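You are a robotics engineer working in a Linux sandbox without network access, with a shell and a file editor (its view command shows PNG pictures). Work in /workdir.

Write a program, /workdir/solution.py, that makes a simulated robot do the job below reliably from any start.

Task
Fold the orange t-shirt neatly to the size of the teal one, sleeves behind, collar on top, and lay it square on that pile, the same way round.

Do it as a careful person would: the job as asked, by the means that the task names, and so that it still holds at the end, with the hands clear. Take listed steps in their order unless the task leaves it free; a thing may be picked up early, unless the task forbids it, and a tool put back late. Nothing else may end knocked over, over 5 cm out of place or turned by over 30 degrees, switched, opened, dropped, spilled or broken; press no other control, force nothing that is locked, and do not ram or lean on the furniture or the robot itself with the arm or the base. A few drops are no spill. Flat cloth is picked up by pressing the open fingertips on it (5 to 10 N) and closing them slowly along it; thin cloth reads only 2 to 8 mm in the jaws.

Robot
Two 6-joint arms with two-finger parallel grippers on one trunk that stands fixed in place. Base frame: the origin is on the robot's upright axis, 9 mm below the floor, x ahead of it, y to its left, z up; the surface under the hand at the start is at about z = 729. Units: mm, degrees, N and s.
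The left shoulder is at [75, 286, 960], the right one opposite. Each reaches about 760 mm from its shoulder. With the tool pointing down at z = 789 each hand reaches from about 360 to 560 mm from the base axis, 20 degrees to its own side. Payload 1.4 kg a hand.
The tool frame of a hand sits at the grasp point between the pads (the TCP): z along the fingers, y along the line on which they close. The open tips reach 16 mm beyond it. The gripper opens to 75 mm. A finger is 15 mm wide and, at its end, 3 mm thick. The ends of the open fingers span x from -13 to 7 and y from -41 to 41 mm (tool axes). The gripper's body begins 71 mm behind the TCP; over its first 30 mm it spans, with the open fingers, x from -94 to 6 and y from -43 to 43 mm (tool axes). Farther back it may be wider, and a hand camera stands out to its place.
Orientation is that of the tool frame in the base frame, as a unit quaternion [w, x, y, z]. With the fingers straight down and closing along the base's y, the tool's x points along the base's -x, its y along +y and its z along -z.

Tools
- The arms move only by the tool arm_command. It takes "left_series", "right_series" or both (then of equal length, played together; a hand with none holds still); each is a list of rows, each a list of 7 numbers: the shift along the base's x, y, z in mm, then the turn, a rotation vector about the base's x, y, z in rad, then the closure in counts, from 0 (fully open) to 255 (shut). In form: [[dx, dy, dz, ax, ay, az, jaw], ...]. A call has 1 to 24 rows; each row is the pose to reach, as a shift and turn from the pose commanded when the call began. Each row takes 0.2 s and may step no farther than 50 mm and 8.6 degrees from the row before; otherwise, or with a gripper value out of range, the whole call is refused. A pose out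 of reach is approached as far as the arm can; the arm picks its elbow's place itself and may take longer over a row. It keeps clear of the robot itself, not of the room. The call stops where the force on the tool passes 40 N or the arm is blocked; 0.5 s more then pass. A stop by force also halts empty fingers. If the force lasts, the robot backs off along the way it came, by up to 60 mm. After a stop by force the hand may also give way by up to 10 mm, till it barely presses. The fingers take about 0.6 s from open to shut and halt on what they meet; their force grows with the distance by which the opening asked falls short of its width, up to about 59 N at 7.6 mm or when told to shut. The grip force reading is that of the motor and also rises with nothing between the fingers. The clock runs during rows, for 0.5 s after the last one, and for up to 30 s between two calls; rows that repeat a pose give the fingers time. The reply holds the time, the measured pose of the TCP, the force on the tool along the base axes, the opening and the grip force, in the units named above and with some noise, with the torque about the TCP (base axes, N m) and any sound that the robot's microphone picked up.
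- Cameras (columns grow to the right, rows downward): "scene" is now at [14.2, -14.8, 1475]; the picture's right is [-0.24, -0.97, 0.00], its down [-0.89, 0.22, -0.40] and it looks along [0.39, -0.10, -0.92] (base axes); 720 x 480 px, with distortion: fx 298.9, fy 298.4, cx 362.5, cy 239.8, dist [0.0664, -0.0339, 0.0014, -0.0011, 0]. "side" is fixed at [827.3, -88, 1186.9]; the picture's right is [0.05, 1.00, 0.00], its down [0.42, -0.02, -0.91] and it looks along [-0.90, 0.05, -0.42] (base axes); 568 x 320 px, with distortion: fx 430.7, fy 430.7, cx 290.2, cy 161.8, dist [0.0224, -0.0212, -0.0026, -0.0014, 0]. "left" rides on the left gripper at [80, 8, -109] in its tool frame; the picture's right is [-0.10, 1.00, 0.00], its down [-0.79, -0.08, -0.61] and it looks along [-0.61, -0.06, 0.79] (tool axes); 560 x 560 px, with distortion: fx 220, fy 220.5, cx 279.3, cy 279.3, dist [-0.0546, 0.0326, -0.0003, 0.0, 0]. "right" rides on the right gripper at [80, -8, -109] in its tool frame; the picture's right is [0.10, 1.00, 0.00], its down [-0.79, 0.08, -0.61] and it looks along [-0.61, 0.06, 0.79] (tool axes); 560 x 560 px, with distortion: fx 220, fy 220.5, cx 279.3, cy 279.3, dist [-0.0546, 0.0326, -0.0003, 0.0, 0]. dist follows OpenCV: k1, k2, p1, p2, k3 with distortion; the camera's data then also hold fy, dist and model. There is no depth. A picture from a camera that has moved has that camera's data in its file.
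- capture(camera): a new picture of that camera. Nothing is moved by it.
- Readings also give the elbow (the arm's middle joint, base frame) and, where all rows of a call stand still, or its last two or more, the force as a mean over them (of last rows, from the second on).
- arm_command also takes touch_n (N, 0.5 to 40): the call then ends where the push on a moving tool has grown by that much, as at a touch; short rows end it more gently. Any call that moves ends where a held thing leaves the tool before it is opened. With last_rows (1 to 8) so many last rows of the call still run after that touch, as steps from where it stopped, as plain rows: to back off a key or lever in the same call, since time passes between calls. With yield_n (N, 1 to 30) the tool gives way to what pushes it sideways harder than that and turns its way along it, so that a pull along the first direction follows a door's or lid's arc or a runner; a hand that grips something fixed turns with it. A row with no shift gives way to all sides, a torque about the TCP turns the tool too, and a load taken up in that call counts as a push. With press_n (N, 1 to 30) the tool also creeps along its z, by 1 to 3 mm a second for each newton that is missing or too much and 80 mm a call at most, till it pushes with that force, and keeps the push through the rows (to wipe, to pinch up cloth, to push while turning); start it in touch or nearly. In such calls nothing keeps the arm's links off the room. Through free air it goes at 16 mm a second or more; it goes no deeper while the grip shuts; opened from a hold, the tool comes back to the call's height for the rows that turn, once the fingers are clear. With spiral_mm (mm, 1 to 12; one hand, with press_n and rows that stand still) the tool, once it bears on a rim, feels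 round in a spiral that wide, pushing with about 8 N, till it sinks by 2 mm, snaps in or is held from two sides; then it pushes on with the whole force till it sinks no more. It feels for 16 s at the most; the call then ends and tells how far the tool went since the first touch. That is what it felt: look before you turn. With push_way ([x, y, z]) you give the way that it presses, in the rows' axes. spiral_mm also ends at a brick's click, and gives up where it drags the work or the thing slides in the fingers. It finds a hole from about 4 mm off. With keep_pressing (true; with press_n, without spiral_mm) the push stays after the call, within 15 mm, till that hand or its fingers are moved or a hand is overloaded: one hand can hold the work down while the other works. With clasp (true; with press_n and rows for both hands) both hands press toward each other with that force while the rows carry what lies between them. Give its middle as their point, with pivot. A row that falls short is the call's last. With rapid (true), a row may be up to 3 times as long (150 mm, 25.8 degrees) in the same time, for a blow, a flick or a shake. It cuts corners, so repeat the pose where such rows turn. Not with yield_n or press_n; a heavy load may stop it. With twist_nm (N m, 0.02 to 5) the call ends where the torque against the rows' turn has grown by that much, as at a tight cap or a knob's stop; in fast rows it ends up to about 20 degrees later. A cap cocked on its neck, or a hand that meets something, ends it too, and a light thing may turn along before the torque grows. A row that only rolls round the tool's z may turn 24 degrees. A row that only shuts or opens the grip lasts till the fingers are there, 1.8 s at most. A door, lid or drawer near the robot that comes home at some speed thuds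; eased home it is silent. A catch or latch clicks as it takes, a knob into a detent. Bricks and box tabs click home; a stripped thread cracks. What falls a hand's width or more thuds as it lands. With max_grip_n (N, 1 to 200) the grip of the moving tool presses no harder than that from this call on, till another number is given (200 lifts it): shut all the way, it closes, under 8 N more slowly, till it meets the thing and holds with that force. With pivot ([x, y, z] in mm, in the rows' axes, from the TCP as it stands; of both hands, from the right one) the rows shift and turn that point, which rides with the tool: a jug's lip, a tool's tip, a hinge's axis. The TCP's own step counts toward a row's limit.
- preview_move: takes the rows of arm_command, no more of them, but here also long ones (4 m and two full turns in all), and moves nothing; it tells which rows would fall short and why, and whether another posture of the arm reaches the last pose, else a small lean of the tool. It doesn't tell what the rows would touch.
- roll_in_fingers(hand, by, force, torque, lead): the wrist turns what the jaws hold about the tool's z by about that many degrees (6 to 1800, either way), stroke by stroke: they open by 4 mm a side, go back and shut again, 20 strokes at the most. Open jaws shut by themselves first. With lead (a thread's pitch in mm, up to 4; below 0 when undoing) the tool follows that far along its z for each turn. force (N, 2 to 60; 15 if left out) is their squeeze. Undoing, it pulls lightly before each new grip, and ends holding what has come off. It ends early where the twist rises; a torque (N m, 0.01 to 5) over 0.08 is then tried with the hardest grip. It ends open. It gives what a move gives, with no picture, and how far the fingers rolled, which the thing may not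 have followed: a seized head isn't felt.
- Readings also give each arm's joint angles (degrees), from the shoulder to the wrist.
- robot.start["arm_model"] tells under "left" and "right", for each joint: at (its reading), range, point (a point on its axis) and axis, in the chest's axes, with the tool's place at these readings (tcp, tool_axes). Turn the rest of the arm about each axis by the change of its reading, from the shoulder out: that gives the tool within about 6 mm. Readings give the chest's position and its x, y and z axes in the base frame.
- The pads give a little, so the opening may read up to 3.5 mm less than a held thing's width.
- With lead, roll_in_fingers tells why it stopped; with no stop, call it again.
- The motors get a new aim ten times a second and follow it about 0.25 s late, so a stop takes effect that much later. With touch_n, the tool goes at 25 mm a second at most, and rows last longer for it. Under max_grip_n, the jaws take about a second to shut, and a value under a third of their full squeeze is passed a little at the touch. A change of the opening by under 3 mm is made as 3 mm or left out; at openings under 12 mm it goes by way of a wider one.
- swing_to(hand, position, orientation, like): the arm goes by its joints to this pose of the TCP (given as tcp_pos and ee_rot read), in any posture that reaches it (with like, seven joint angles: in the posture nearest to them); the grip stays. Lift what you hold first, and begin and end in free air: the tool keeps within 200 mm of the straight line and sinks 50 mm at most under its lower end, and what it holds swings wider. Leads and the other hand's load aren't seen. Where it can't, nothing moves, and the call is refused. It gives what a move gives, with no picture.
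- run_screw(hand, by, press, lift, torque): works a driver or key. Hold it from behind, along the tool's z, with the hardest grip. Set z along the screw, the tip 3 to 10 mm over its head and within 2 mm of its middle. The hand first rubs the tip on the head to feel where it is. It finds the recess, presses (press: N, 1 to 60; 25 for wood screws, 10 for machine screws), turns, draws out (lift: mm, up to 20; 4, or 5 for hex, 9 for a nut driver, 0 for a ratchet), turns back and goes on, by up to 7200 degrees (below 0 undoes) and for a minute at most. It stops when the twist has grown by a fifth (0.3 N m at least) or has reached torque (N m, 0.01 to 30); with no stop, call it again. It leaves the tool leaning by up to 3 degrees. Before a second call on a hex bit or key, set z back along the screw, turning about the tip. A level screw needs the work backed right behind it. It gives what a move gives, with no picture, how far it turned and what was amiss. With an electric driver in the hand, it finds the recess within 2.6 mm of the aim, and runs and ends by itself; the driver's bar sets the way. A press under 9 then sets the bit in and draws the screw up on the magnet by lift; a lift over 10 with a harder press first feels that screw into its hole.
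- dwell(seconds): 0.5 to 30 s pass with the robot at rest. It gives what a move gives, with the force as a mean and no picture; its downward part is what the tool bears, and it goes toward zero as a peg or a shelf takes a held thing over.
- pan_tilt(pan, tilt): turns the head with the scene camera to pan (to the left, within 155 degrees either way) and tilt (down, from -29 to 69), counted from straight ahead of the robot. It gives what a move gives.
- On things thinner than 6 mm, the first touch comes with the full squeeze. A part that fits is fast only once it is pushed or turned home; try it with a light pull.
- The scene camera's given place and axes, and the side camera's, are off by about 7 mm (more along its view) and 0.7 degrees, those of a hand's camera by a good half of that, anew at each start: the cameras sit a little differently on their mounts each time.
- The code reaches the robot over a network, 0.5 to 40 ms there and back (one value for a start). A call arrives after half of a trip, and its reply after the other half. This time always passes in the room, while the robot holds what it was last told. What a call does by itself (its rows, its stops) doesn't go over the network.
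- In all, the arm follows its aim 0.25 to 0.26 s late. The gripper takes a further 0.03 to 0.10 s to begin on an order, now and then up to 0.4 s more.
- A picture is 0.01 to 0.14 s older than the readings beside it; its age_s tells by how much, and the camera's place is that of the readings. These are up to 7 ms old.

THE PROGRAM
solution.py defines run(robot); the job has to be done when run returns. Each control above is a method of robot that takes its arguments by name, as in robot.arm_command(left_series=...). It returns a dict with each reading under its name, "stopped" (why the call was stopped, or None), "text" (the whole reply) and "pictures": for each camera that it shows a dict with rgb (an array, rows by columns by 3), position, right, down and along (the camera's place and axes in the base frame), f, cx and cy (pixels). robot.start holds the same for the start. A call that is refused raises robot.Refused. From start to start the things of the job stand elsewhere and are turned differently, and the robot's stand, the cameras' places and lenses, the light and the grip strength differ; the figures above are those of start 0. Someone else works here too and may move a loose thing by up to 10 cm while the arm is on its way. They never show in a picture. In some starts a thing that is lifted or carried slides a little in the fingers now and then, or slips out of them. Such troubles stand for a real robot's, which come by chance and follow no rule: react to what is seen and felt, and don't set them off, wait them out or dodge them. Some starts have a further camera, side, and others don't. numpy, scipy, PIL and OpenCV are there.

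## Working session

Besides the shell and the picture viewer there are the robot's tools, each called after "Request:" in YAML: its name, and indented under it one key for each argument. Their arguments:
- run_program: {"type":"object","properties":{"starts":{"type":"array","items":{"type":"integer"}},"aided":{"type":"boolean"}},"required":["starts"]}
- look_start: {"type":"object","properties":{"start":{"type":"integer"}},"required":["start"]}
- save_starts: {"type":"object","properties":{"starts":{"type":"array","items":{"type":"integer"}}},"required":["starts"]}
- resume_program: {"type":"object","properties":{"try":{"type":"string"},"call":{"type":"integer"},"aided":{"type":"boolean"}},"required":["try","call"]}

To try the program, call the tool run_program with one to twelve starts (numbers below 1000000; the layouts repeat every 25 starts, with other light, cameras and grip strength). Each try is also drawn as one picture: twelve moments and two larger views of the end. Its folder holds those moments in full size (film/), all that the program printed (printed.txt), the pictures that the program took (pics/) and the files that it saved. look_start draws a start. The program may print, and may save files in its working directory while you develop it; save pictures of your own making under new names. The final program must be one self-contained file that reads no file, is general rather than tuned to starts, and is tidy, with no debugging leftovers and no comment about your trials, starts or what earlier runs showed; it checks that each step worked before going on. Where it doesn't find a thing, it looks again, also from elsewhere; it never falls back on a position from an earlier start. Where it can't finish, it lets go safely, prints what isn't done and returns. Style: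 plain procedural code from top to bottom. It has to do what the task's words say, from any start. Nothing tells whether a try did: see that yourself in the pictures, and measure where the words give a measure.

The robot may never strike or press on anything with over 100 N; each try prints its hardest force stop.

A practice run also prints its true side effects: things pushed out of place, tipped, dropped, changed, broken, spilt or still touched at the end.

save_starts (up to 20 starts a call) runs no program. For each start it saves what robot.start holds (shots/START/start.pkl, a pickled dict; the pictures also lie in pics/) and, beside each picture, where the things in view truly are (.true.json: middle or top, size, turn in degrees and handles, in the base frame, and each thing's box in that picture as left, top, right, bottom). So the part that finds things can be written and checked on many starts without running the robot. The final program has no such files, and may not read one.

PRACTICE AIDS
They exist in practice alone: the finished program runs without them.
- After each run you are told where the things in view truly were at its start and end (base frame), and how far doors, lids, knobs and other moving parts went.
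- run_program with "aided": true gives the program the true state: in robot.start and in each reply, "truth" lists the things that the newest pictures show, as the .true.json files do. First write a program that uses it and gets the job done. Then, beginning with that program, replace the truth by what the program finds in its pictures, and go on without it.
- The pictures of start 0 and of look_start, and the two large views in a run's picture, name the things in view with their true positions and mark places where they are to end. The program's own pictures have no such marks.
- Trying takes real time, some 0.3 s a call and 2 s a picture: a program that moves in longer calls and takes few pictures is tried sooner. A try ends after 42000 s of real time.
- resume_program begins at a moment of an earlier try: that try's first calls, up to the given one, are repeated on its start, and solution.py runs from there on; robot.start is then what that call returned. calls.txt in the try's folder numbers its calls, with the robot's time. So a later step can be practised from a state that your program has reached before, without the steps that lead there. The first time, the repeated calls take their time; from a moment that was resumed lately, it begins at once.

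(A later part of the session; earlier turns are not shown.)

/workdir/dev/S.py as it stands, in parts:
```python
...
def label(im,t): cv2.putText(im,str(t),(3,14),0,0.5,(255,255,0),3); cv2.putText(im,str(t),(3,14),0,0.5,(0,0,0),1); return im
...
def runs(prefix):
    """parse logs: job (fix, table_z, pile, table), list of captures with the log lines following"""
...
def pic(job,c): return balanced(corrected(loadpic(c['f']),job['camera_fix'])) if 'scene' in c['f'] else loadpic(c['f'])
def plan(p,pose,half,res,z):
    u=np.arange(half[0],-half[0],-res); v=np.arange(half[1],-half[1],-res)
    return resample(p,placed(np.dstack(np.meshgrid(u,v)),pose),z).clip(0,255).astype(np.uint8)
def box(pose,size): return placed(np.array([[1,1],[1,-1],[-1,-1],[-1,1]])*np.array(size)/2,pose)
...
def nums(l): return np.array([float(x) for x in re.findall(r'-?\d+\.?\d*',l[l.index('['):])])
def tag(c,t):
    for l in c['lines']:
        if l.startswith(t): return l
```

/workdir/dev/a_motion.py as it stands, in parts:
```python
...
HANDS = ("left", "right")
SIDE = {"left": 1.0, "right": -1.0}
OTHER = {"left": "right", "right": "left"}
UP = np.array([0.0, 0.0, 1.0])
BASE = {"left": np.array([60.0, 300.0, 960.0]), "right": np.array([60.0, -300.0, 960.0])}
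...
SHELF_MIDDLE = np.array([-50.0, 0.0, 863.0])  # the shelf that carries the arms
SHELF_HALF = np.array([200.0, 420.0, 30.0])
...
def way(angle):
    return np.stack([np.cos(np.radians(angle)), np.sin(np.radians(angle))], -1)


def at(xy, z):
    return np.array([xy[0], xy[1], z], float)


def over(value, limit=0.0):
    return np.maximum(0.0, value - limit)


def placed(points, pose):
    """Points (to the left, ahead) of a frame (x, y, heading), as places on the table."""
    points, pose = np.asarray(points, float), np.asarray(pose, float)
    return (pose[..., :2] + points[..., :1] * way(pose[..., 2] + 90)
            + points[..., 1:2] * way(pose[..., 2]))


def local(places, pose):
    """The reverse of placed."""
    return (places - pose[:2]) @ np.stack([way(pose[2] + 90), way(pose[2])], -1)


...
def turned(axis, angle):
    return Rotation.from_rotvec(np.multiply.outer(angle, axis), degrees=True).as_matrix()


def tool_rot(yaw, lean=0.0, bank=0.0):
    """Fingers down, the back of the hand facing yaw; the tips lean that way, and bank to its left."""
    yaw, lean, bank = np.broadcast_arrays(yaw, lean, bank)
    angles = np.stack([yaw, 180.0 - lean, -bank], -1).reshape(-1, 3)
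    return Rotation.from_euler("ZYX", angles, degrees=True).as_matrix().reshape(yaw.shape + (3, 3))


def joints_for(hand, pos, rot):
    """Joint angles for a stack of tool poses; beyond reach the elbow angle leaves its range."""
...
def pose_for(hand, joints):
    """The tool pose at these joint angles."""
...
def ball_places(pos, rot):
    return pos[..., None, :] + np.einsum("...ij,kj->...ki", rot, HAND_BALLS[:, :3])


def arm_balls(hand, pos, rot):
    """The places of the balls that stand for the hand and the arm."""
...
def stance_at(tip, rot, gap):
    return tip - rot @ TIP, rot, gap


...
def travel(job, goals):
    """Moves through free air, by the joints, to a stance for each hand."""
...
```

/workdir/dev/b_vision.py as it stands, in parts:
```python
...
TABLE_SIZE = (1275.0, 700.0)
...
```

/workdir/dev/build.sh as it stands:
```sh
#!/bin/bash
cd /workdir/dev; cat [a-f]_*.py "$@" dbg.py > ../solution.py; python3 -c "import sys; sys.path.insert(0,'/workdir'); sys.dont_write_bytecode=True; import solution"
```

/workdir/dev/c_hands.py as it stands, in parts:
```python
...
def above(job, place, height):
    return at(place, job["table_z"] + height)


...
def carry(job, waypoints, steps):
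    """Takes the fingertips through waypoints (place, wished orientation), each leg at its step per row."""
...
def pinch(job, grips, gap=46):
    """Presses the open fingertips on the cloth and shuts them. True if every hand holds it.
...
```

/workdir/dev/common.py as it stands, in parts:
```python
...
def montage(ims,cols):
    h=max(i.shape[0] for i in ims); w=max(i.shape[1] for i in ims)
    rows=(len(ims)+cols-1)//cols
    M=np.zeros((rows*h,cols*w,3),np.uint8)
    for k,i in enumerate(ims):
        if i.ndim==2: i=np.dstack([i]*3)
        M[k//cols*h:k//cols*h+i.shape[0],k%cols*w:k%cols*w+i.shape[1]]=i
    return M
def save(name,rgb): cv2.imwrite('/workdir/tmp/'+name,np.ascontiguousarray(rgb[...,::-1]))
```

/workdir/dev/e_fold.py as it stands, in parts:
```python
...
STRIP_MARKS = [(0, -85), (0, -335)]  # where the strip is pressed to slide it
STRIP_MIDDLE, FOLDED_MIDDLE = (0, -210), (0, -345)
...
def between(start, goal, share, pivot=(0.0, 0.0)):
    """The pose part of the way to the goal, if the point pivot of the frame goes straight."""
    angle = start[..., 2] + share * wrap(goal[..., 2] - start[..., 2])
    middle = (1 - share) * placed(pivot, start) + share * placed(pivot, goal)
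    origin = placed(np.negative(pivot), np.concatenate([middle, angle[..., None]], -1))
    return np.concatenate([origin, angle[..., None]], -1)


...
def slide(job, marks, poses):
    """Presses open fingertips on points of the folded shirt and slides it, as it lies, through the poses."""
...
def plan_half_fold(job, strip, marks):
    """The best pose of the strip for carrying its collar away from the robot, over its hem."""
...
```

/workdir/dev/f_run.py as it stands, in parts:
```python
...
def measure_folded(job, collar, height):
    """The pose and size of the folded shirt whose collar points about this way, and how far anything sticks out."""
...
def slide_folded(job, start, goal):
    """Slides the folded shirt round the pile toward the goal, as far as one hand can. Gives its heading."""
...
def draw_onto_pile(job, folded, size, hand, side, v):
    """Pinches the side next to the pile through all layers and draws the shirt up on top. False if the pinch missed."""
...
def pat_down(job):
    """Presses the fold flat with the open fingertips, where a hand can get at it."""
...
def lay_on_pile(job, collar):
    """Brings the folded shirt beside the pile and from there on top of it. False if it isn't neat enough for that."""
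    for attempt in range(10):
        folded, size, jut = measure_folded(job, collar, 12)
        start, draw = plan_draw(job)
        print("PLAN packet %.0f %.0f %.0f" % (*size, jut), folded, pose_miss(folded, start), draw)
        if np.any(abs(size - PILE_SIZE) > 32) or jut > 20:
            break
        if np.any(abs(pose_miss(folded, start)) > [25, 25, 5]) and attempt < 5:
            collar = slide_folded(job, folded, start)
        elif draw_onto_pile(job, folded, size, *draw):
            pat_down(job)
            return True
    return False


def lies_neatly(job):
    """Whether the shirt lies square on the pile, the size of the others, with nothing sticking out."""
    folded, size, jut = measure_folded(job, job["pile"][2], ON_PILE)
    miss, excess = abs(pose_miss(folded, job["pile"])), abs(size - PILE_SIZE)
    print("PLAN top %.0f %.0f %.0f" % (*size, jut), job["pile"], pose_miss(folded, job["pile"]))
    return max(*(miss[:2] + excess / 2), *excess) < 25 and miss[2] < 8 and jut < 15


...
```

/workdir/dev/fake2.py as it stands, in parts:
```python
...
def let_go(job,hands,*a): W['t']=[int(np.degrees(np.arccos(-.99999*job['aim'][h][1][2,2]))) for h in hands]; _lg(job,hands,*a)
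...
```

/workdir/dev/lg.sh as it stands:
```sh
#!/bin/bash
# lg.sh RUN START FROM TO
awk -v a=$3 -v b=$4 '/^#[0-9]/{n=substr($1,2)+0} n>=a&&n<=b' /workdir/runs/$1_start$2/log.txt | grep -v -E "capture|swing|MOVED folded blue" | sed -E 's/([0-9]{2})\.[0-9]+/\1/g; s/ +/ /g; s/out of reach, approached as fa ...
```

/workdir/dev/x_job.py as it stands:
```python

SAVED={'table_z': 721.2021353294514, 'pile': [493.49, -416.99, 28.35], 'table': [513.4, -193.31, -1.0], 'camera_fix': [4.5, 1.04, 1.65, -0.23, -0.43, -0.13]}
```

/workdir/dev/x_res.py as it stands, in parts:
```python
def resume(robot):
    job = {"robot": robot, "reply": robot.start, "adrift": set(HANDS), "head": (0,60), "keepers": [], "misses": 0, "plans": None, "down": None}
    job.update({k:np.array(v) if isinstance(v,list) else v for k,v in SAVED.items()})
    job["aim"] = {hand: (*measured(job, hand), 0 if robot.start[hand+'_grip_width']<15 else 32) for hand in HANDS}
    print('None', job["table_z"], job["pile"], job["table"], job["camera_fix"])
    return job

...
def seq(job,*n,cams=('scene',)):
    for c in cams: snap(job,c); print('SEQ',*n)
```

View /workdir/tmp/m.png

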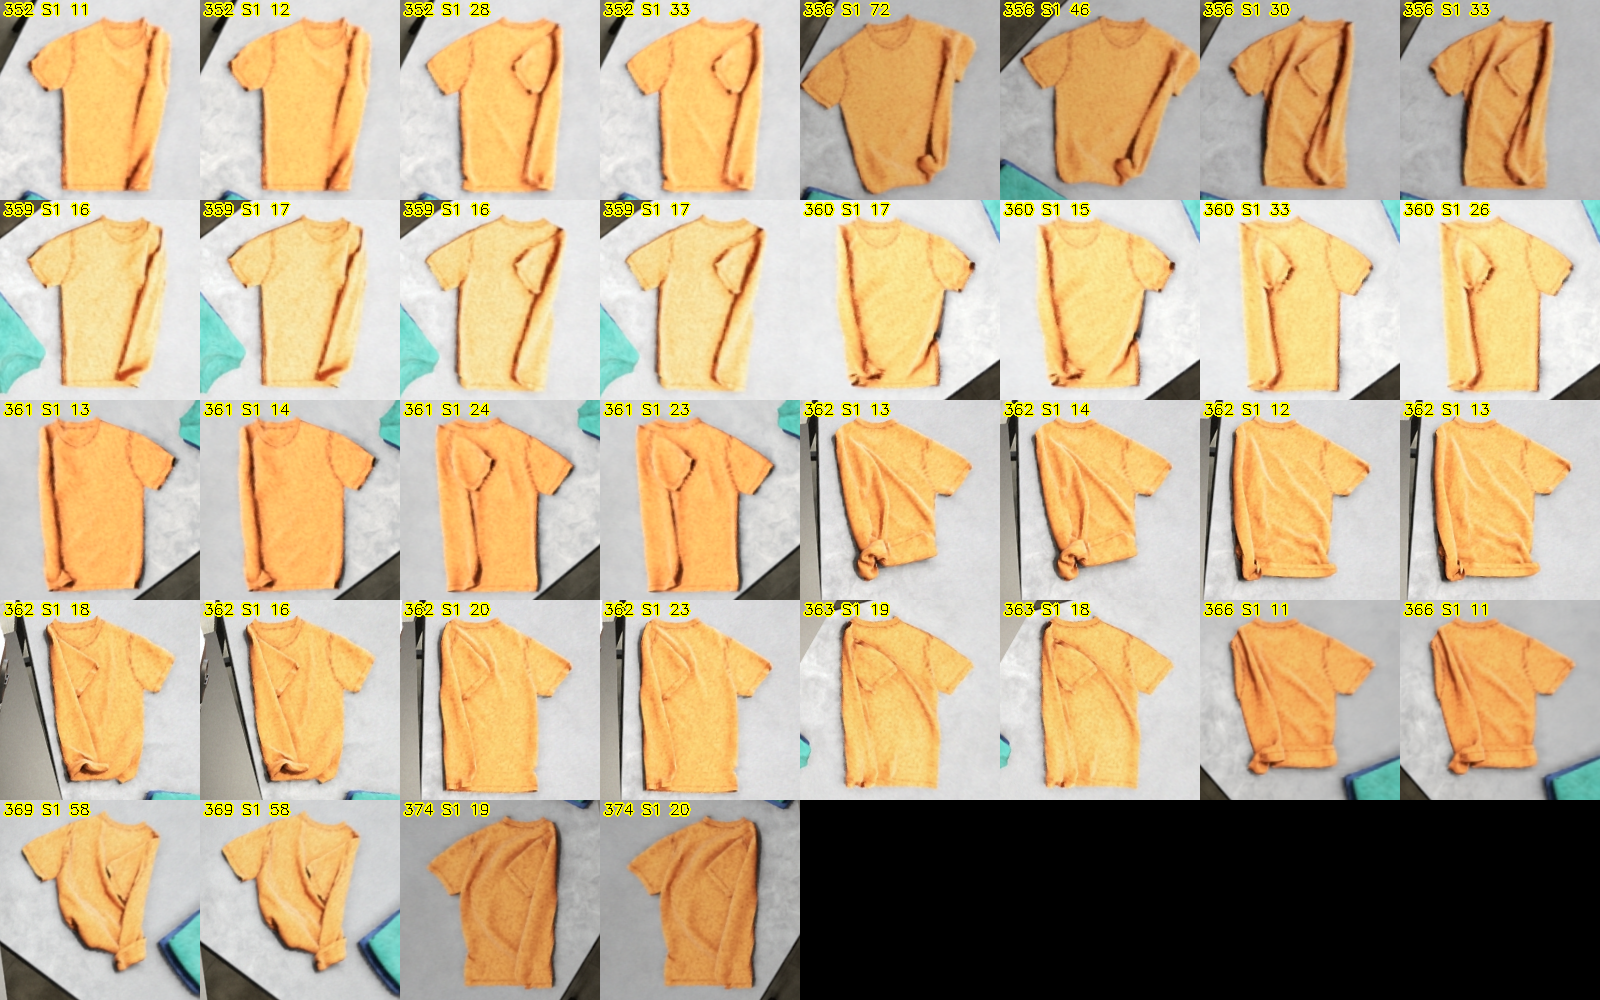

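```bash
cd /workdir/dev; ./lg.sh 054 362 50 88 | cut -c1-200; echo; ./lg.sh 054 366 68 82 | cut -c1-260; cat fake2.py; cat fake.py; head -c 600 ../runs/054_start362/calls.txt
```

```text
#50 t56 n1 | l [ 453 205 1203] F[3 0 3] w3.0 | r [ 451 -204 1204] F[3 1 1] w2.7
#51 t57 n1 | l [ 450 217 1204] F[ 2 -4 -1] w3.0 | r [ 449 -216 1205] F[-2 5 -5] w2.7
<< lift_taut 412
>> lay_open
#53 t65 n24 | l [665 498 749] F[-11 -2 3] w2.7 | r [558 110 757] F[-8 -4 2] w2.7
PLAN open [620. 300. 165.] [380. 444. 356. 156.] None
#55 t66 n1 | l [666 497 750] F[-4 -1 1] w39 | r [557 112 756] F[-1 0 0] w39
#56 t68 n5 | l [649 494 899] F[10 2 1] w39 | r [542 87 895] F[5 4 0] w39
#57 t71 n12 | l [188 542 996] F[3 4 2] w39 | r [ 188 -540 997] F[ 4 -5 3] w39
<< fold_and_stack the t-shirt is not folded
STEP
<< lower_grips HEM
#59 t75 n13 | l [387 423 873] F[-6 -3 0] w45 | r [371 169 874] F[-7 -8 0] w45
#60 t76 n3 | l [391 426 765] F[1 1 0] w45 | r [374 173 766] F[-5 -7 2] w45
#61 t78 n5 | l [391 426 739] F[4 3 7] w45 | r [373 174 746] F[5 5 7] w45
#62 t80 n1 | l [394 422 738] F[2 1 8] w3.0 | r [373 176 746] F[-3 -3 8] w3.9
<< pinch l [392. 426.] yaw40 lean0 r [372. 170.] yaw-60 lean-15 True
#63 t84 n12 | l [ 447 124 1226] F[-5 2 -9] w2.7 | r [ 453 -121 1218] F[-1 0 -3] w3.6
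#64 t85 n1 | l [ 448 138 1221] F[ 4 -4 6] w2.7 | r [ 451 -137 1222] F[-2 2 -3] w3.6
#65 t85 n1 | l [ 445 146 1223] F[ 5 -5 7] w2.7 | r [ 448 -149 1226] F[2 4 0] w3.6
<< lift_taut 276
#66 t90 n8 | l [ 220 366 1213] F[ 2 -3 -3] w2.7 | r [ 225 99 1223] F[-1 -4 -8] w3.6
#67 t95 n18 | l [657 379 953] F[-13 -5 -3] w2.7 | r [654 103 953] F[-5 -2 1] w3.6
PLAN collar 57 w78 m0.21 [ 521 255 -179] [-15 -61] [ 360. 240. -180.] right
<< lay_collar (('right', 'left'), 'right', array([ 360., 240., -180.]), -1)
>> fold_first_side
#69 t97 n1 | l [657 378 955] F[-6 -2 0] w39
#70 t98 n4 | l [640 390 997] F[ 5 3 -1] w39
#71 t100 n8 | l [191 537 994] F[2 4 2] w39
#72 t102 n6 | r [648 52 845] F[10 4 -2] w3.6
PLAN neck 53 w91 [ 532 217 -197. ] [ -7.14 -76]
#74 t105 n8 | l [447 137 874] F[-7 2 -1] w42
#75 t106 n3 | l [452 135 766] F[0 0 2] w42
#76 t107 n5 | l [450 136 738] F[ 3 -2 10] w41
#77 t113 n1 | l [453 142 738] F[1 0 8] w3.9
<< pinch l [453. 138.] yaw-15 lean10 True
>> lay_side
#78 t116 n11 | l [ 447 140 1057] F[-5 2 -4] w3.9 | r [ 651 51 1043] F[ 1 0 -1] w3.6
#79 t119 n9 | l [ 673 415 1134] F[ 4 -2 4] w3.6 | r [ 607 74 1117] F[-4 -1 -3] w3.6
#80 t123 n12 | l [270 496 742] F[3 0 0] w3.6 | r [223 152 756] F[0 0 2] w3.6
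#81 t127 n17 | r [317 139 759] F[-9 -6 2] w3.6
#82 t129 n1 | l [271 501 743] F[ 3 0 -1] w33 | r [314 144 760] F[1 2 0] w33 !! right hand : row 1 (row 1: the arm can't take that pose from this posture; short by 0.0 mm and 4.0 degrees)
#83 t131 n5 | l [287 502 898] F[-3 0 -2] w33 | r [321 120 904] F[4 4 0] w33
#84 t133 n12 | l [188 538 993] F[ 0 -2 -3] w33 | r [ 187 -541 997] F[ 4 -3 2] w33
PLAN S1 13 [407 314 85] [102 94 83 48] [-150 -347]
PLAN S1 14 [407 314 85] [103 94 83 48] [-150 -347]
<< fold_and_stack the t-shirt is not folded
STEP
<< lower_grips None
<< corner_grips True
#88 t139 n12 | l [577 389 873] F[6 0 0] w45 | r [308 138 871] F[-4 -5 -1] w45

#68 t96 n17 | l [676 191 938] F[-7 0 0] w2.6 | r [629 -91 932] F[6 2 0] w3.7
PLAN collar 53 w83 m0.21 [505 63 169] [ 9.89 -49] [360. 100. 170.] right
<< lay_collar (('right', 'left'), 'right', array([360., 100., 170.]), -1)
>> fold_first_side
#70 t97 n1 | l [677 191 940] F[-4 0 0] w39
#71 t99 n4 | l [661 208 982] F[-1 0 -2] w39
#72 t101 n9 | l [189 537 994] F[2 4 2] w39
#73 t102 n4 | r [ 616 -132 844] F[11 1 -1] w3.7
PLAN neck 54 w93 [507 62 166] [ 5.37 -52 ]
#75 t105 n11 | l [427 -30 861] F[-10 7 -2] w42
#76 t107 n3 | l [434 -24 756] F[-5 4 2] w42
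#77 t109 n5 | l [432 -22 731] F[-2 2 9] w41
#78 t114 n1 | l [433 -20 732] F[ 2 -2 8] w4.4
<< pinch l [436. -22.] yaw-15 lean5 True
>> lay_side
#79 t116 n9 | l [434 -22 865] F[ 4 -1 -1] w4.1 | r [ 617 -133 864] F[-2 1 -3] w3.7 !! right hand : row 5 (row 5: the arm would meet the other arm; short by 19 mm and 11 degrees)
>> set_down
#80 t117 n1 | r [ 617 -134 867] F[ 0 0 -1] w39
#81 t118 n4 | r [ 610 -142 921] F[ 0 0 -2] w39
#82 t121 n11 | r [ 190 -542 1008] F[ 2 -3 1] w39
"""dry run of the folding steps on a kinematic robot with synthetic outlines"""
exec(open('S.py').read())
L=pickle.load(open('layouts.pkl','rb')); _print=print
def print(*a,**k): pass
class R:
    def __init__(r): r.p={h:(*pose_for(h,[SIDE[h]*62,0,100,70,0,0]),32) for h in HANDS}; r.reset()
    def reset(r): r.room=999; r.lim=99; r.dev=0
    def rep(r):
        d={'text':'','stopped':None}
        for h,(p,Rm,g) in r.p.items():
            x,y,z,w=Rotation.from_matrix(Rm).as_quat(); d.update({h+'_tcp_pos':p,h+'_ee_rot':[w,x,y,z],h+'_grip_width':max(g,7)})
        return d
    def arm_command(r,rapid=False,**k):
        B={h:arm_balls(h,*r.p[h][:2]) for h in HANDS}
        for h in HANDS:
            if h+'_series' in k:
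                rows=np.array(k[h+'_series']); p,Rm,g=r.p[h]; Rs=Rotation.from_rotvec(rows[:,3:6]).as_matrix()@Rm
                jr=joint_room(h,p+rows[:,:3],Rs); r.lim=min(r.lim,jr.min()); B[h]=arm_balls(h,p+rows[:,:3],Rs); r.p[h]=(p+rows[-1,:3],Rs[-1],75*(1-rows[-1,6]/255))
        r.room=min(r.room,room_between(*B.values()).min()); return r.rep()
def dense(P): P=np.asarray(P,float); return np.vstack([np.linspace(a,b,int(np.linalg.norm(a-b)/2)+2)[:-1] for a,b in zip(P,np.roll(P,-1,0))])
top=[(0,-12),(29,-9),(47,0),(62,-15)]; FULL=top+[(140,-40),(252,-93),(198,-177),(150,-172),(151,-428)]; NARROW=top+[(90,-23),(84,-428)]
def shape(a,b): return np.vstack([a,np.array(b)[::-1]*[-1,1]])
W={}
see_shirt=lambda job,h=0:(dense(placed(W["shape"],W["pose"])),None); seq=lambda *a:0
_slide=slide
def slide(job,marks,poses): _slide(job,marks,poses); W['pose']=poses[-1]; W['n']+=1
_cg=choose_grips
def choose_grips(*a): r=_cg(*a); W['c'].append(int(r[0])); return r
_lg=let_go
def let_go(job,hands,*a): W['t']=[int(np.degrees(np.arccos(-.99999*job['aim'][h][1][2,2]))) for h in hands]; _lg(job,hands,*a)
def rep(n): _print('| %s c%s r%.0f j%.0f'%(n,W['c'][:2],r.room,r.lim),end=' '); r.reset(); W['c']=[]
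see_shirt=lambda job,h=0:(dense(placed(W["shape"],W["pose"])),{'position':np.array([14,0,1475.])}); collar_mark=lambda *a:.3
_ls=lay_side
def lay_side(job,grips,hands,side,b):
    _ls(job,grips,hands,side,b); rep('S1'+'ta'[hands!=HANDS]); W.update(shape=shape(*[FULL,NARROW][::side]),pose=np.r_[placed([-side*230,90],b),b[2]-side*95]); return True
for n in eval(sys.argv[1]):
    r=R(); job=dict(L[n],robot=r,reply=r.rep(),aim=dict(r.p),adrift=set(),misses=0,plans=None); W.update(c=[],n=0)
    _,hands,keeper,a=cheapest((cost+choose_side_lay(job,hands,keeper,FRONT)[0]+150*(hands!=HANDS),hands,keeper,pose) for (hands,keeper),(cost,pose) in plan_lays(job)[0].items())
    _print('%2d'%n,'ta'[hands!=HANDS],keeper[0],end=' ')
    grips=choose_grips(job,{h:(placed([s*145,-310],a),a[2]-s*45) for h,s in zip(hands,(1,-1))},.3)[1]; W['c']=[]
    for h in HANDS: r.p[h]=job['aim'][h]=stance_at(above(job,grips[h][0],220),grips[h][1],0)
    W.update(shape=shape(FULL,FULL),pose=np.r_[placed([0,-25],a),a[2]]); lay=fold_first_side(job,grips,hands,keeper,a,FRONT if hands==HANDS else BACK)
    col=lay and fold_second_side(job,*lay); rep('S2')
    W.update(shape=shape(NARROW,NARROW)); f=col and fold_in_half(job,W['pose'][2],lay[0][::-lay[1]]); rep('H')
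    if f is not None: W.update(shape=FOLDED_SHAPE,pose=np.r_[placed([0,-345],W["pose"]),f],n=0); _print(W["pose"].astype(int),end=""); _print(lay_on_pile(job,f),W['n'],end='')
    _print(flush=True)
"""dry run: kinematic fake robot, replays pictures"""
import sys,pickle,glob,os,time; sys.path.insert(0,'/workdir'); sys.dont_write_bytecode=True
import numpy as np, solution as s
from common import loadpic
from scipy.spatial.transform import Rotation
fs=sorted(glob.glob('/workdir/runs/014_start25/pics/*scene.png'))
class R:
    class Refused(Exception): pass
    def __init__(r):
        r.p={h:(np.array([270,s.SIDE[h]*120,980.]),s.tool_rot(0),75) for h in s.HANDS}; r.t=0; r.k=0; r.pics=[pickle.load(open('/workdir/runs/015_start0/survey.pkl','rb'))['pic']]+[loadpic(fs[i]) for i in (8,9,10,12)]; r.start=r.rep()
    def rep(r):
        d={'text':'clock','stopped':None,'clock':r.t}
        a,b=r.p['left'][0],r.p['right'][0]; ex=max(0,np.linalg.norm(a-b)-[450,300,390,999,999][r.k])*(r.p['left'][2]==0 and r.p['right'][2]==0)
        for h,(p,Rm,g) in r.p.items():
            x,y,z,w=Rotation.from_matrix(Rm).as_quat(); p=p-s.SIDE[h]*s.unit(a-b)*ex/2
            d.update({h+'_tcp_pos':[p[0],p[1],max(p[2],745)],h+'_ee_rot':[w,x,y,z],h+'_grip_width':max(g,2),h+'_wrist_force':[0,0,0]})
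        return d
    def arm_command(r,rapid=False,**k):
        op=False
        for h in s.HANDS:
            if h+'_series' in k:
                rows=np.array(k[h+'_series']); p,Rm,g=r.p[h]; Rs=Rotation.from_rotvec(rows[:,3:6]).as_matrix()@Rm
                m=s.joint_room(h,p+rows[:,:3],Rs).min()
                if m<0: print('LIMIT',h,m)
                r.p[h]=(p+rows[-1,:3],Rs[-1],75*(1-rows[-1,6]/255)); op|=g==0 and r.p[h][2]>0
        r.k=min(4,r.k+op); r.t+=.5+.2*len(rows); return r.rep()
    def swing_to(r,**k): return r.rep()
    def pan_tilt(r,**k): return r.rep()
    def dwell(r,**k): return r.rep()
    def capture(r,camera): return {'pictures':{camera:r.pics[r.k]}}
s.calibrate_camera=lambda *a:None
os.chdir('/workdir/tmp'); t=time.time(); s.run(R()); print('cpu',time.time()-t)
1 2.8 s arm_command
2 4.3 s pan_tilt
3 4.3 s capture
4 5.4 s capture
5 7.9 s arm_command
6 9.9 s arm_command
7 10.8 s arm_command
8 11.8 s arm_command
9 13.2 s arm_command
10 15.0 s arm_command
11 17.0 s arm_command
12 18.9 s arm_command
13 19.0 s capture
14 20.2 s arm_command
15 20.2 s capture
16 21.2 s arm_command
17 23.3 s arm_command
18 23.3 s capture
19 24.5 s arm_command
20 24.5 s capture
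21 25.5 s arm_command
22 27.5 s arm_command
23 27.5 s capture
24 28.7 s arm_command
25 28.7 s capture
26 29.7 s arm_command
27 30.9 s arm_command
28 30.9 s capture
29 32.1 s arm_command
30 32.1 s captur
```

```bash
cd /workdir/dev; cat > ly.py <<'E'
"""ly.py RUN starts slice cols: whole-table plan views at STEP pictures"""
from S import *
ims=[]; sl=eval('np.s_[%s]'%sys.argv[3]); key=sys.argv[5] if len(sys.argv)>5 else 'STEP'
for j in runs(sys.argv[1]):
    if j['n'] not in eval(sys.argv[2]): continue
    for c in [c for c in j['caps'] if tag(c,key)][sl]:
        res=4; im=plan(pic(j,c),np.r_[500,0,0],(700,450),res,j['table_z']+6).copy(); px=lambda P:np.round(np.stack([700-np.asarray(P)[...,1],950-np.asarray(P)[...,0]],-1)/res).astype(np.int32)
        cv2.polylines(im,[px(box(j['table'],TABLE_SIZE))],True,(255,0,0))
        for h in HANDS: cv2.circle(im,px(BASE[h][:2]).tolist(),int(600/res),(140,140,255))
        ims.append(label(im,'%d #%d'%(j['n'],c['call'])))
save('m.png',montage(ims,int(sys.argv[4])))
E
python3 ly.py 054 "[367]" : 4; grep -h "PLAN open\|pinch\|lift_taut\|SURVEY\|!!" ../runs/054_start367/log.txt | cut -c1-230 | head -40; ./lg.sh 054 362 198 209 | cut -c1-260
```

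```text
SURVEY 729.3889335033398 [ 454.24 -206.11  -69.51] [ 713.49 -123.4   -48.  ] [ 3.79 -3.11 13.13 -0.1   0.25 -0.31]
<< pinch r [670. -19.] yaw10 lean45 True
<< pinch l [546.  24.] yaw-145 lean-15 True
<< lift_taut 406
PLAN open [ 300. -420.    5.] [ 468. -660.  518. -380.] None
<< pinch l [ 288. -223.] yaw-50 lean20 r [ 461. -636.] yaw35 lean10 True
<< lift_taut 471
PLAN open [ 640. -160. -165.] [ 318. -102.  384. -372.] None
<< pinch r [ 630. -355.] yaw-50 lean25 l [581.  53.] yaw-5 lean25 True
<< lift_taut 426
PLAN open [ 600. -140. -170.] [ 320.  -80.  404. -372.] None
<< pinch l [334. -90.] yaw-120 lean0 r [ 632. -349.] yaw50 lean30 True
<< lift_taut 460
PLAN open [740.  60. 175.] [472. 138.] right
#105 t172.4 arm_c n1 | r [ 712 -154  758] F[1 0 0] w39.6 !! right hand out of reach, approached as far as the arm can: row 1 (row 1: the arm can't take that pose from this posture; short by 0.0 mm and 3.0 degrees)
<< pinch r [ 681. -165.] yaw-20 lean40 True
<< pinch l [495.  10.] yaw-140 lean0 True
<< lift_taut 370
PLAN open [740. -20. 175.] [564. 232. 464. -38.] None
<< pinch r [ 687. -227.] yaw40 lean40 True
<< pinch l [518. 108.] yaw30 lean0 True
<< lift_taut 497
PLAN open [ 760.   20. -180.] [478.  96.] right
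<< pinch l [501.  96.] yaw-90 lean0 True
<< lift_taut 444
PLAN open [ 620. -200. -170.] [ 312. -124.  386. -388.] None
<< pinch l [559. -28.] yaw-70 lean30 r [ 661. -419.] yaw25 lean35 True
<< lift_taut 422
PLAN open [ 620. -160. -145.] [ 298. -160.  438. -386.] None
#198 t385 n11 | l [185 538 996] F[-2 -2 -3] w23 | r [ 189 -540 993] F[ 2 -3 2] w23
>> fold_in_half
PLAN strip 185 439 [335 312 87] [182 182 180 180 176 170 162 160 151]
PLAN draw [(51, ('left', 1, -58)), (92, ('left', 1, -45)), (102, ('right', -1, -58))]
>> slide
#200 t390 n13 | l [342 441 873] F[-1 0 0] w75 | r [316 190 870] F[1 4 1] w75
#201 t394 n24 | l [344 442 776] F[-1 1 2] w75 | r [321 188 778] F[ -2 -10 0] w75 !! right hand : row 3 (row 3: the arm would meet the robot's body; short by 5.0 mm and 2.0 degrees)
#202 t394 n1 | l [344 442 776] F[0 0 2] w75 | r [321 188 778] F[ 0 -6 0] w75
#203 t396 n5 | l [338 440 896] F[ 0 -1 -3] w75 | r [300 192 891] F[ 4 10 1] w75
#204 t399 n13 | l [185 536 989] F[ 0 0 -2] w75 | r [ 188 -541 992] F[ 2 -3 2] w75
PLAN strip 185 439 [336 317 87] [180 183 180 178 176 170 164 160 152]
PLAN strip 185 439 [336 317 87] [180 183 180 180 176 170 164 160 152]
PLAN strip 185 439 [336 317 88] [180 182 180 180 176 170 164 160 152]
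<< fold_and_stack the t-shirt is not folded in half
Not done: the t-shirt is not folded in half.
```

View /workdir/tmp/m.png

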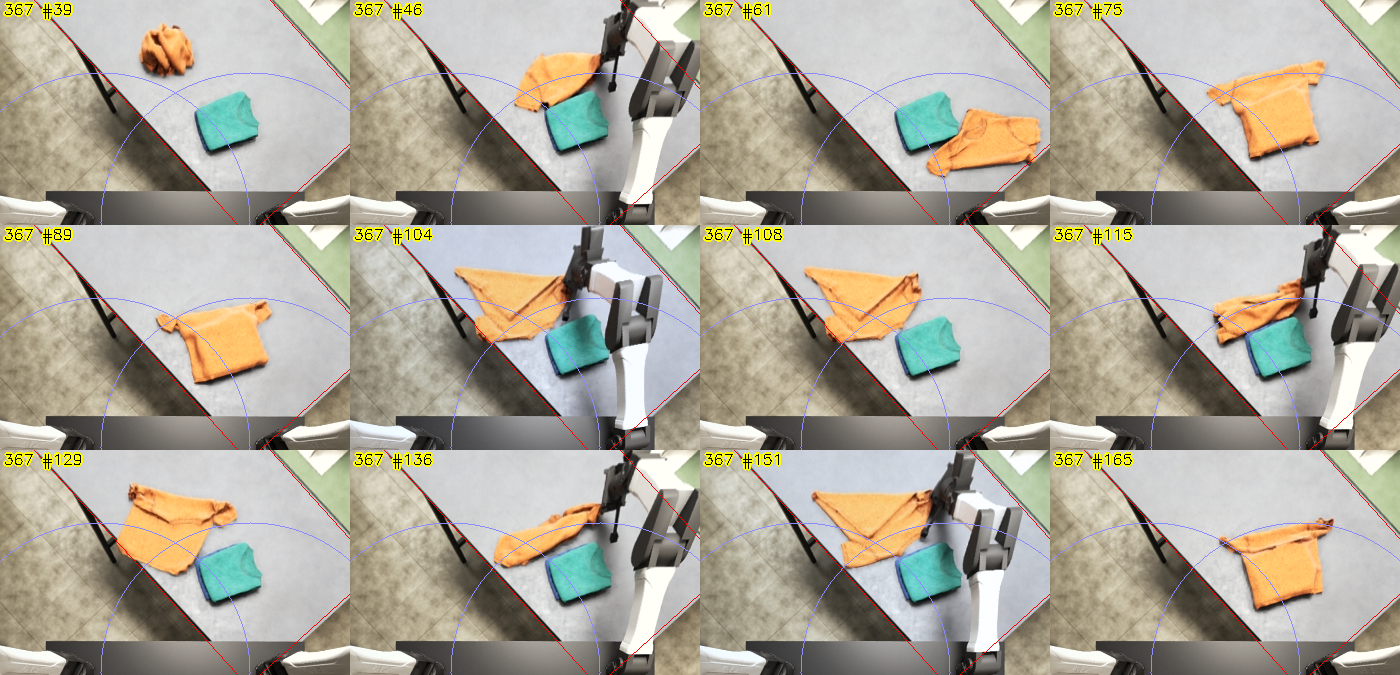

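```bash
cd /workdir/dev; cat > kin.py <<'E'
"""kinematic robot for dry runs"""
exec(open('S.py').read())
_print=print
def print(*a,**k): pass
def ylb(R): y,p,b=Rotation.from_matrix(R@tool_rot(0).T).as_euler('ZYX',degrees=True); return np.round([y,-p,b]).astype(int)
class K:
    def __init__(r,show=0): r.p={h:(*pose_for(h,[SIDE[h]*62,0,100,70,0,0]),32) for h in HANDS}; r.show=show; r.log=[]
    def rep(r):
        d={'text':'','stopped':None,'clock':0}
        for h,(p,Rm,g) in r.p.items():
            x,y,z,w=Rotation.from_matrix(Rm).as_quat(); d.update({h+'_tcp_pos':p,h+'_ee_rot':[w,x,y,z],h+'_grip_width':max(g,7)})
        return d
    def arm_command(r,rapid=False,**k):
        e={}
        for h in HANDS:
            if h+'_series' in k:
                rows=np.array(k[h+'_series']); p,Rm,g=r.p[h]; Rs=Rotation.from_rotvec(rows[:,3:6]).as_matrix()@Rm; e[h]=(p+rows[:,:3],Rs)
                r.p[h]=(p+rows[-1,:3],Rs[-1],75*(1-rows[-1,6]/255))
                if r.show: _print(h[0],*['%s%s'%((p+rows[i,:3]).astype(int),ylb(Rs[i])) for i in range(len(rows))[::-r.show][::-1]])
        r.log.append(e); return r.rep()
def mkjob(j,show=0):
    r=K(show); return dict({k:j[k] for k in('pile','table','table_z')},robot=r,reply=r.rep(),aim=dict(r.p),adrift=set(),misses=0,plans=None,down=None,keepers=[])
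E
cat > t7.py <<'E'
exec(open('kin.py').read())
J={j['n']:j for j in runs('054')}
for n in (361,359,363,374):
    j=J[n]; l=[l for c in j['caps'] for l in c['lines'] if l.startswith('PLAN packet')][-1]; _print(n,l)
    job=mkjob(j); draw_onto_pile(job,nums(l)[:3],np.array(l.split()[2:4],float),*eval(l[l.index('('):]))
    for e in job['robot'].log[4:7]: P,R=e['right']; _print(*['%s%s'%(P[i].astype(int),ylb(R[i])) for i in range(len(P))[::-6][::-1]])
j=J[362]; job=mkjob(j); marks=dict(zip(HANDS,STRIP_MARKS)); strip=np.r_[placed([0,210],[335.7,312.5,87.5]),87.5]; goal=plan_half_fold(job,strip,marks); _print(goal)
slide(job, marks, np.array([between(strip, goal, share, STRIP_MIDDLE) for share in np.linspace(0, 1, 8)]))
P,R=job['robot'].log[1]['right']; _print(P[2],ylb(R[2]),joints_for('right',P[2],R[2])); B=arm_balls('right',P[2],R[2]); _print(np.c_[B,np.linalg.norm(over(abs(B - SHELF_MIDDLE), SHELF_HALF), axis=-1)])
E
python3 t7.py; grep -h "robot's body" ../runs/0[345]*/log.txt | cut -c1-210
```

```text
361 PLAN packet 180 239 3 [ 521.67 -139.74  -12.41] [ 7.57 -7.05  3.22] ('right', 1, -58)
[ 443 -205  763][-24 -19  11] [ 426 -219  807][-25 -19  11] [ 393 -245  829][-25 -19  11] [ 353 -278  831][-25 -19  11]
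[ 339 -289  830][-25 -19  11] [ 301 -320  820][-25 -19  11] [ 265 -349  806][-25 -19  11] [ 234 -376  785][-23 -28  12]
[ 234 -376  775][-23 -28  12]
359 PLAN packet 180 233 8 [ 224.09 -439.68  315.26] [24.63 -5.45  0.95] ('right', -1, -58)
[ 237 -338  791][-35 -20 -11] [ 240 -315  834][-35 -20 -11] [ 245 -273  849][-35 -20 -11] [ 251 -226  850][-35 -20 -11]
[ 256 -187  844][-35 -20 -11] [ 262 -139  828][-35 -20 -11] [268 -94 805][-35 -20 -11]
[268 -94 795][-35 -20 -11]
363 PLAN packet 201 227 4 [ 306.26 -601.52   -9.94] [-11.56  15.35   2.6 ] ('right', -1, -45)
[ 277 -503  774][ -3 -29 -12] [ 270 -481  817][ -3 -29 -12] [ 257 -442  839][ -3 -29 -12] [ 241 -393  841][ -3 -29 -12]
[ 236 -377  840][ -3 -29 -12] [ 220 -331  830][ -3 -29 -12] [ 206 -287  816][ -3 -29 -12] [ 193 -247  795][ -3 -33 -13]
[ 195 -247  785][ -5 -39 -17]
374 PLAN packet 169 211 9 [ 279.58 -662.02  -33.66] [9.61 9.83 1.71] ('right', -1, -58)
[ 267 -564  773][-23 -10 -10] [ 266 -542  817][-23 -10 -10] [ 263 -500  838][-23 -10 -10] [ 260 -449  841][-23 -10 -10]
[ 259 -432  839][-23 -10 -10] [ 256 -383  829][-23 -10 -10] [ 253 -338  815][-23 -10 -10] [ 251 -296  795][-23 -10 -10]
[ 251 -296  785][-23 -10 -10]
[240. 280. 160.]
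[320.  189.7 769.3] [-14  38   2] [ 69.   74.7  35.8  61.4 -37.5  79.8]
[[ 314.   190.8  777.1  173.2]
 [ 304.1  191.9  813.9  155.2]
 [ 301.8  190.8  863.2  151.8]
 [ 277.4  195.3  894.6  127.4]
 [ 250.   200.4  929.9  106.6]
 [ 192.8  217.7  805.3   51. ]
 [ 236.3  206.9  829.2   86.4]
 [ 110.1 -169.7  992.7   99.7]
 [ 134.3 -106.7 1011.2  118.2]
 [ 158.6  -43.7 1029.7  137. ]
 [ 183.5   21.2 1021.5  132.8]
 [ 204.9   76.8 1014.5  133.4]
 [ 226.3  132.5 1007.5  137.6]
 [ 248.4  189.9 1000.3  145.6]]
#12 t202.5 arm_c n22 | l [ 450 -167  760] F[ 4 -3  0] w2.5 | r [ 324 -144  779] F[-1  0  2] w2.2 !! right hand out of reach, approached as far as the arm can: row 22 (row 22: the arm would meet the robot's body
#15 t209.2 arm_c n7 | l [ 449 -182  770] F[-8 10  1] w20.5 | r [ 322 -148  776] F[0 1 1] w20.1 !! right hand out of reach, approached as far as the arm can: row 1 (row 1: the arm would meet the robot's body; sh
#18 t210.8 arm_c n5 | l [ 441 -173  767] F[ 6 -7 -3] w20.5 | r [ 321 -149  776] F[1 1 0] w20.1 !! right hand out of reach, approached as far as the arm can: row 1 (row 1: the arm would meet the robot's body; sh
#19 t219.9 arm_c n6 | l [ 288 -118  763] F[ 1 -3  0] w19.8 | r [ 387 -204  760] F[ 2  0 -1] w20.5 !! left hand out of reach, approached as far as the arm can: row 1 (row 1: the arm would meet the robot's body; 
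#57 t78.8 arm_c n20 | l [320 180 739] F[ 3 -2 -4] w3.2 | r [296 -17 744] F[ 0 -1  1] w6.1 !! right hand out of reach, approached as far as the arm can: row 20 (row 20: the arm would meet the robot's body; short
#118 t227.4 arm_c n20 | r [ 193 -367  837] F[0 3 0] w8.4 !! right hand out of reach, approached as far as the arm can: row 13 (row 13: the arm would meet the robot's body; short by 17.0 mm and 10.0 degrees)
#148 t294.0 arm_c n24 | r [ 273 -185  810] F[0 1 3] w74.8 !! right hand out of reach, approached as far as the arm can: row 3 (row 3: the arm would meet the robot's body; short by 4.0 mm and 0.0 degrees)
#201 t394.1 arm_c n24 | l [344 442 776] F[-1  1  2] w75.0 | r [321 188 778] F[ -2 -10   0] w75.0 !! right hand out of reach, approached as far as the arm can: row 3 (row 3: the arm would meet the robot's body; 
```

```bash
cd /workdir/dev; cat x_t.py; cat mkres.py; cat seq.py; cat raw.py; ls ../runs/054_start374/pics | head -5; sed -n 152,157p ../runs/054_start374/calls.txt; ls ../runs/054_start*/pics/000_side.png
```

```text
def run(robot):
    job=resume(robot); job['adrift']=set(); pile=job['pile']
    folded,size,jut=measure_folded(see_shirt(job,12)[0],pile[2]); pile=job['pile']
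    print("PLAN packet %.0f %.0f %.0f" % (*size, jut), folded)
    if T.get('stage'):
        slide_folded(job,folded,np.r_[placed(T['stage'][:2],pile),pile[2]+T['stage'][2]])
        folded,size,jut=measure_folded(see_shirt(job,12)[0],pile[2])
    g=np.array(T['grip'](size/2)); place=placed(g,folded); hand='right'
    if T.get('eye'): travel(job,{'left':stance_at(above(job,(310,-150),70),tool_rot(-60,20),75)})
    rot=turned(at(way(folded[2]+T['axis']-90),0),T['bank'])@tool_rot(folded[2]+T['axis']-90,T.get('lean',0))
    pinch(job,{hand:(place,rot)},T['gap'])
    rot=turned(UP,pile[2]-folded[2])@rot; s=local(place,pile); g=g+T.get('past',0)
    for part in T['route']:
        way_=[(above(job,placed(s+(g-s)*k,pile),h),turned(at(way(pile[2]+T['axis']-90),0),-t)@rot) for k,h,t in part]
        carry(job,{hand:way_},[T['step']]*len(part))
        if T.get('eye'): seq(job,*part[-1],cams=('left',))
    let_go(job,[hand],T['open'])
    lies_neatly(job)
    if T.get('pat'):
        rot=tool_rot(pile[2]); hover(job,{hand:(placed(T['pat'][0],pile),rot)},75)
        carry(job,{hand:[(above(job,placed(p,pile),h),rot) for p in T['pat'] for h in (100,60,40,40,100)]},[40,20,8,8,25]*len(T['pat'])); let_go(job,[hand],75)
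        lies_neatly(job)
"""mkres.py 018_start3 : writes x_job.py with that run's survey"""
from S import *
j=[j for j in runs(sys.argv[1]) if j['dir'].endswith(sys.argv[1])][0]
open('x_job.py','w').write('\nSAVED=%r\n'%{k:np.array(j[k]).tolist() for k in('table_z','pile','table','camera_fix')})
"""seq.py RUNS [tags] [cols] [starts]: crops of the pictures tagged SEQ / CLOSE / STEP end"""
from S import *
tags=sys.argv[2].split(',') if len(sys.argv)>2 else ['SEQ','CLOSE','STEP end']; ims=[]; N=1150//(int(sys.argv[3]) if len(sys.argv)>3 else 5)
def crop(p,t=None):
    if t:
        P=np.array(t[0]+[t[1]]); c=(P.min(0)+P.max(0))/2; c[2]=(P[:,2].min()+t[3])/2; x,y=project(p,[c])[0]; s=p['f']*max(380,1.25*np.ptp(P,axis=0).max())/((c-p['position'])@p['along'])
        return cv2.warpAffine(p['rgb'],np.array([[N/s,0,N/2-N/s*x],[0,N/s,N/2-N/s*y]]),(N,N),flags=cv2.INTER_CUBIC)
    m=is_orange(p['rgb'].astype(float))&(p['rgb'][...,0]>1.22*p['rgb'][...,1])&(p['rgb'][...,0]>1.9*p['rgb'][...,2]); lab,n=ndimage.label(ndimage.binary_opening(m,np.ones((3,3))))
    if not n: return cv2.resize(p['rgb'],(N,N))
    y,x=np.nonzero(lab==1+np.argmax(np.bincount(lab.ravel())[1:])); s=max(np.ptp(x),np.ptp(y),90)*1.25
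    return cv2.warpAffine(p['rgb'],np.array([[N/s,0,N/2-N/s*(x.min()+x.max())/2],[0,N/s,N/2-N/s*(y.min()+y.max())/2]]),(N,N),flags=cv2.INTER_CUBIC)
for r in sys.argv[1].split(','):
  for j in runs(r):
    if len(sys.argv)>4 and j['n'] not in eval(sys.argv[4]): continue
    for c in j['caps']:
        for t in tags:
            l=tag(c,t)
            if not l: continue
            if t=='CLOSE' or t=='STEP end':
                v=nums(l); im=plan(pic(j,c),v[:3],(160,160),320/N,j['table_z']+(v[3] if t=='CLOSE' else 60)); q=lambda v:tuple((np.array(v)*N/320).astype(int).tolist())
                cv2.rectangle(im,q((160-92,160-111)),q((160+92,160+111)),(0,0,255)); ims.append(label(im,r+'/%d '%j['n']+l[:l.index('[')][5:]))
            elif t=='PLAN':
                v=nums(l); ims.append(label(plan(pic(j,c),v[:3],(235,235),470/N,j['table_z']+12),'%d '%j['n']+l[5:l.index('[')]))
            else: ims.append(label(crop(pic(j,c),c['truth']),'%d '%j['n']+l[:30]))
save('m.png',montage(ims,int(sys.argv[3]) if len(sys.argv)>3 else 5))
"""raw.py RUN tag starts slice [scale] [cols]: raw scene pictures (cropped) at which the tag was printed"""
from S import *
sc=float(sys.argv[5]) if len(sys.argv)>5 else 1; ims=[]
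for j in runs(sys.argv[1]):
    if sys.argv[3] and j['n'] not in eval(sys.argv[3]): continue
    for c in [c for c in j['caps'] if tag(c,sys.argv[2])][eval('np.s_[%s]'%sys.argv[4])]:
        ims.append(label(cv2.resize(loadpic(c['f'])['rgb'][100:360,200:520],None,fx=sc,fy=sc,interpolation=cv2.INTER_AREA),'%d #%d'%(j['n'],c['call'])))
save('m.png',montage(ims,int(sys.argv[6]) if len(sys.argv)>6 else 4))
000_left.json
000_left.png
000_right.json
000_right.png
000_scene.json
152 302.0 s arm_command
153 304.7 s arm_command
154 306.1 s arm_command
155 306.1 s capture
156 308.3 s arm_command
157 309.5 s arm_command
../runs/054_start352/pics/000_side.png
../runs/054_start356/pics/000_side.png
../runs/054_start359/pics/000_side.png
../runs/054_start360/pics/000_side.png
../runs/054_start361/pics/000_side.png
../runs/054_start362/pics/000_side.png
../runs/054_start363/pics/000_side.png
../runs/054_start366/pics/000_side.png
../runs/054_start367/pics/000_side.png
../runs/054_start369/pics/000_side.png
../runs/054_start370/pics/000_side.png
../runs/054_start374/pics/000_side.png
```

```bash
cd /workdir/dev; python3 mkres.py 054_start374; cat > x_t.py <<'E'

def run(robot):
    job=resume(robot); job['adrift']=set(); pile=job['pile']
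    folded,size,jut=measure_folded(job,pile[2],12); pile=job['pile']
    print("PLAN packet %.0f %.0f %.0f" % (*size, jut), folded)
    side=T['side']; hand=T.get('hand','right')
    if T.get('stage'):
        slide_folded(job,folded,np.r_[placed(T['stage'][:2],pile),pile[2]+T['stage'][2]])
        folded,size,jut=measure_folded(job,pile[2],12)
    g=np.array([side*(T.get('inset',18)-size[0]/2),T['v']]); place=placed(g,folded); yaw=folded[2]-side*T.get('axis',15)
    if T.get('eye'): travel(job,{OTHER[hand]:stance_at(above(job,T['eye'][:2],50),tool_rot(*T['eye'][2:]),75)})
    rot=turned(at(way(yaw),0),side*T.get('bank',10))@tool_rot(yaw,T.get('lean',0))
    pinch(job,{hand:(place,rot)},56)
    rot=turned(UP,pile[2]-folded[2])@rot; s=local(place,pile); g=g+[side*5,0]
    for part in T['route']:
        way_=[(above(job,placed(s+(g-s)*k,pile),h),turned(at(way(pile[2]-side*T.get('tilt_axis',36)),0),-side*t)@rot) for k,h,t in part]
        carry(job,{hand:way_},[T.get('step',9)]*len(part))
        if T.get('cams'): seq(job,*part[-1],cams=T['cams'])
    let_go(job,[hand],50)
    if T.get('pat'): pat_down(job)
    lies_neatly(job)
E
cat > x_v.py <<'E'
T=dict(side=-1,v=-58,lean=-10,eye=(400,-215,-100,35),cams=('left','right','side'),route=[[(0.03,50,0),(0.14,100,0)],[(0.25,106,0)],[(0.35,112,0)],[(0.48,109,0)],[(0.6,106,0)],[(0.85,84,0),(1,64,0),(1,52,0)]])
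E
./build.sh x_job.py x_res.py x_t.py x_v.py; python3 - <<'E'
exec(open('/workdir/dev/S.py').read())
s=stance_at(np.array([400,-215,770.]),tool_rot(-100,35),75); print(joints_for('left',*s[:2]))
E
```

```text
[-51.8  85.5  12.2  57.3 -25.3  42.5]
```

```bash
cd /workdir/dev; sed -i 's/eye=(400,-215,-100,35)/eye=(390,-205,-95,45)/' x_v.py; ./build.sh x_job.py x_res.py x_t.py x_v.py; python3 - <<'E'
exec(open('/workdir/dev/S.py').read())
s=stance_at(np.array([390,-205,770.]),tool_rot(-95,45),75); print(joints_for('left',*s[:2]), ball_places(*s[:2])[5])
E
```

```text
[-50.3  62.3  63.9  18.4 -29.8  35. ] [402.6 -60.6 797.6]
```

Request:
resume_program:
  try: "054_start374"
  call: 154
  aided: true

```text
start 374: the program ran to its end; ended at 344 s after 37 calls; force stops 0; side effects: none; picture: runs/055_start374/film.png
truly, at the start (base frame, mm): orange t-shirt middle [428.0, -93.0, 749.0], its own corners (two of the hem, then the upper outer ends) [[402.0, -67.0, 720.0], [413.0, -113.0, 720.0], [390.0, -176.0, 720.0], [497.0, -28.0, 720.0]], the middle of its top edge [480.0, -131.0, 720.0], 21% lying open; folded teal t-shirt middle [262.0, -382.0, 750.0], turned -126.0 degrees; folded blue t-shirt middle [266.0, -377.0, 729.0], turned -129.0 degrees
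truly, at the end (base frame, mm): orange t-shirt middle [254.0, -377.0, 767.0], its own corners (two of the hem, then the upper outer ends) [[315.0, -424.0, 766.0], [281.0, -488.0, 723.0], [285.0, -350.0, 776.0], [230.0, -419.0, 771.0]], the middle of its top edge [326.0, -444.0, 739.0], 23% lying open; folded teal t-shirt middle [261.0, -310.0, 750.0], turned -131.0 degrees; folded blue t-shirt middle [263.0, -334.0, 729.0], turned -131.0 degrees
```

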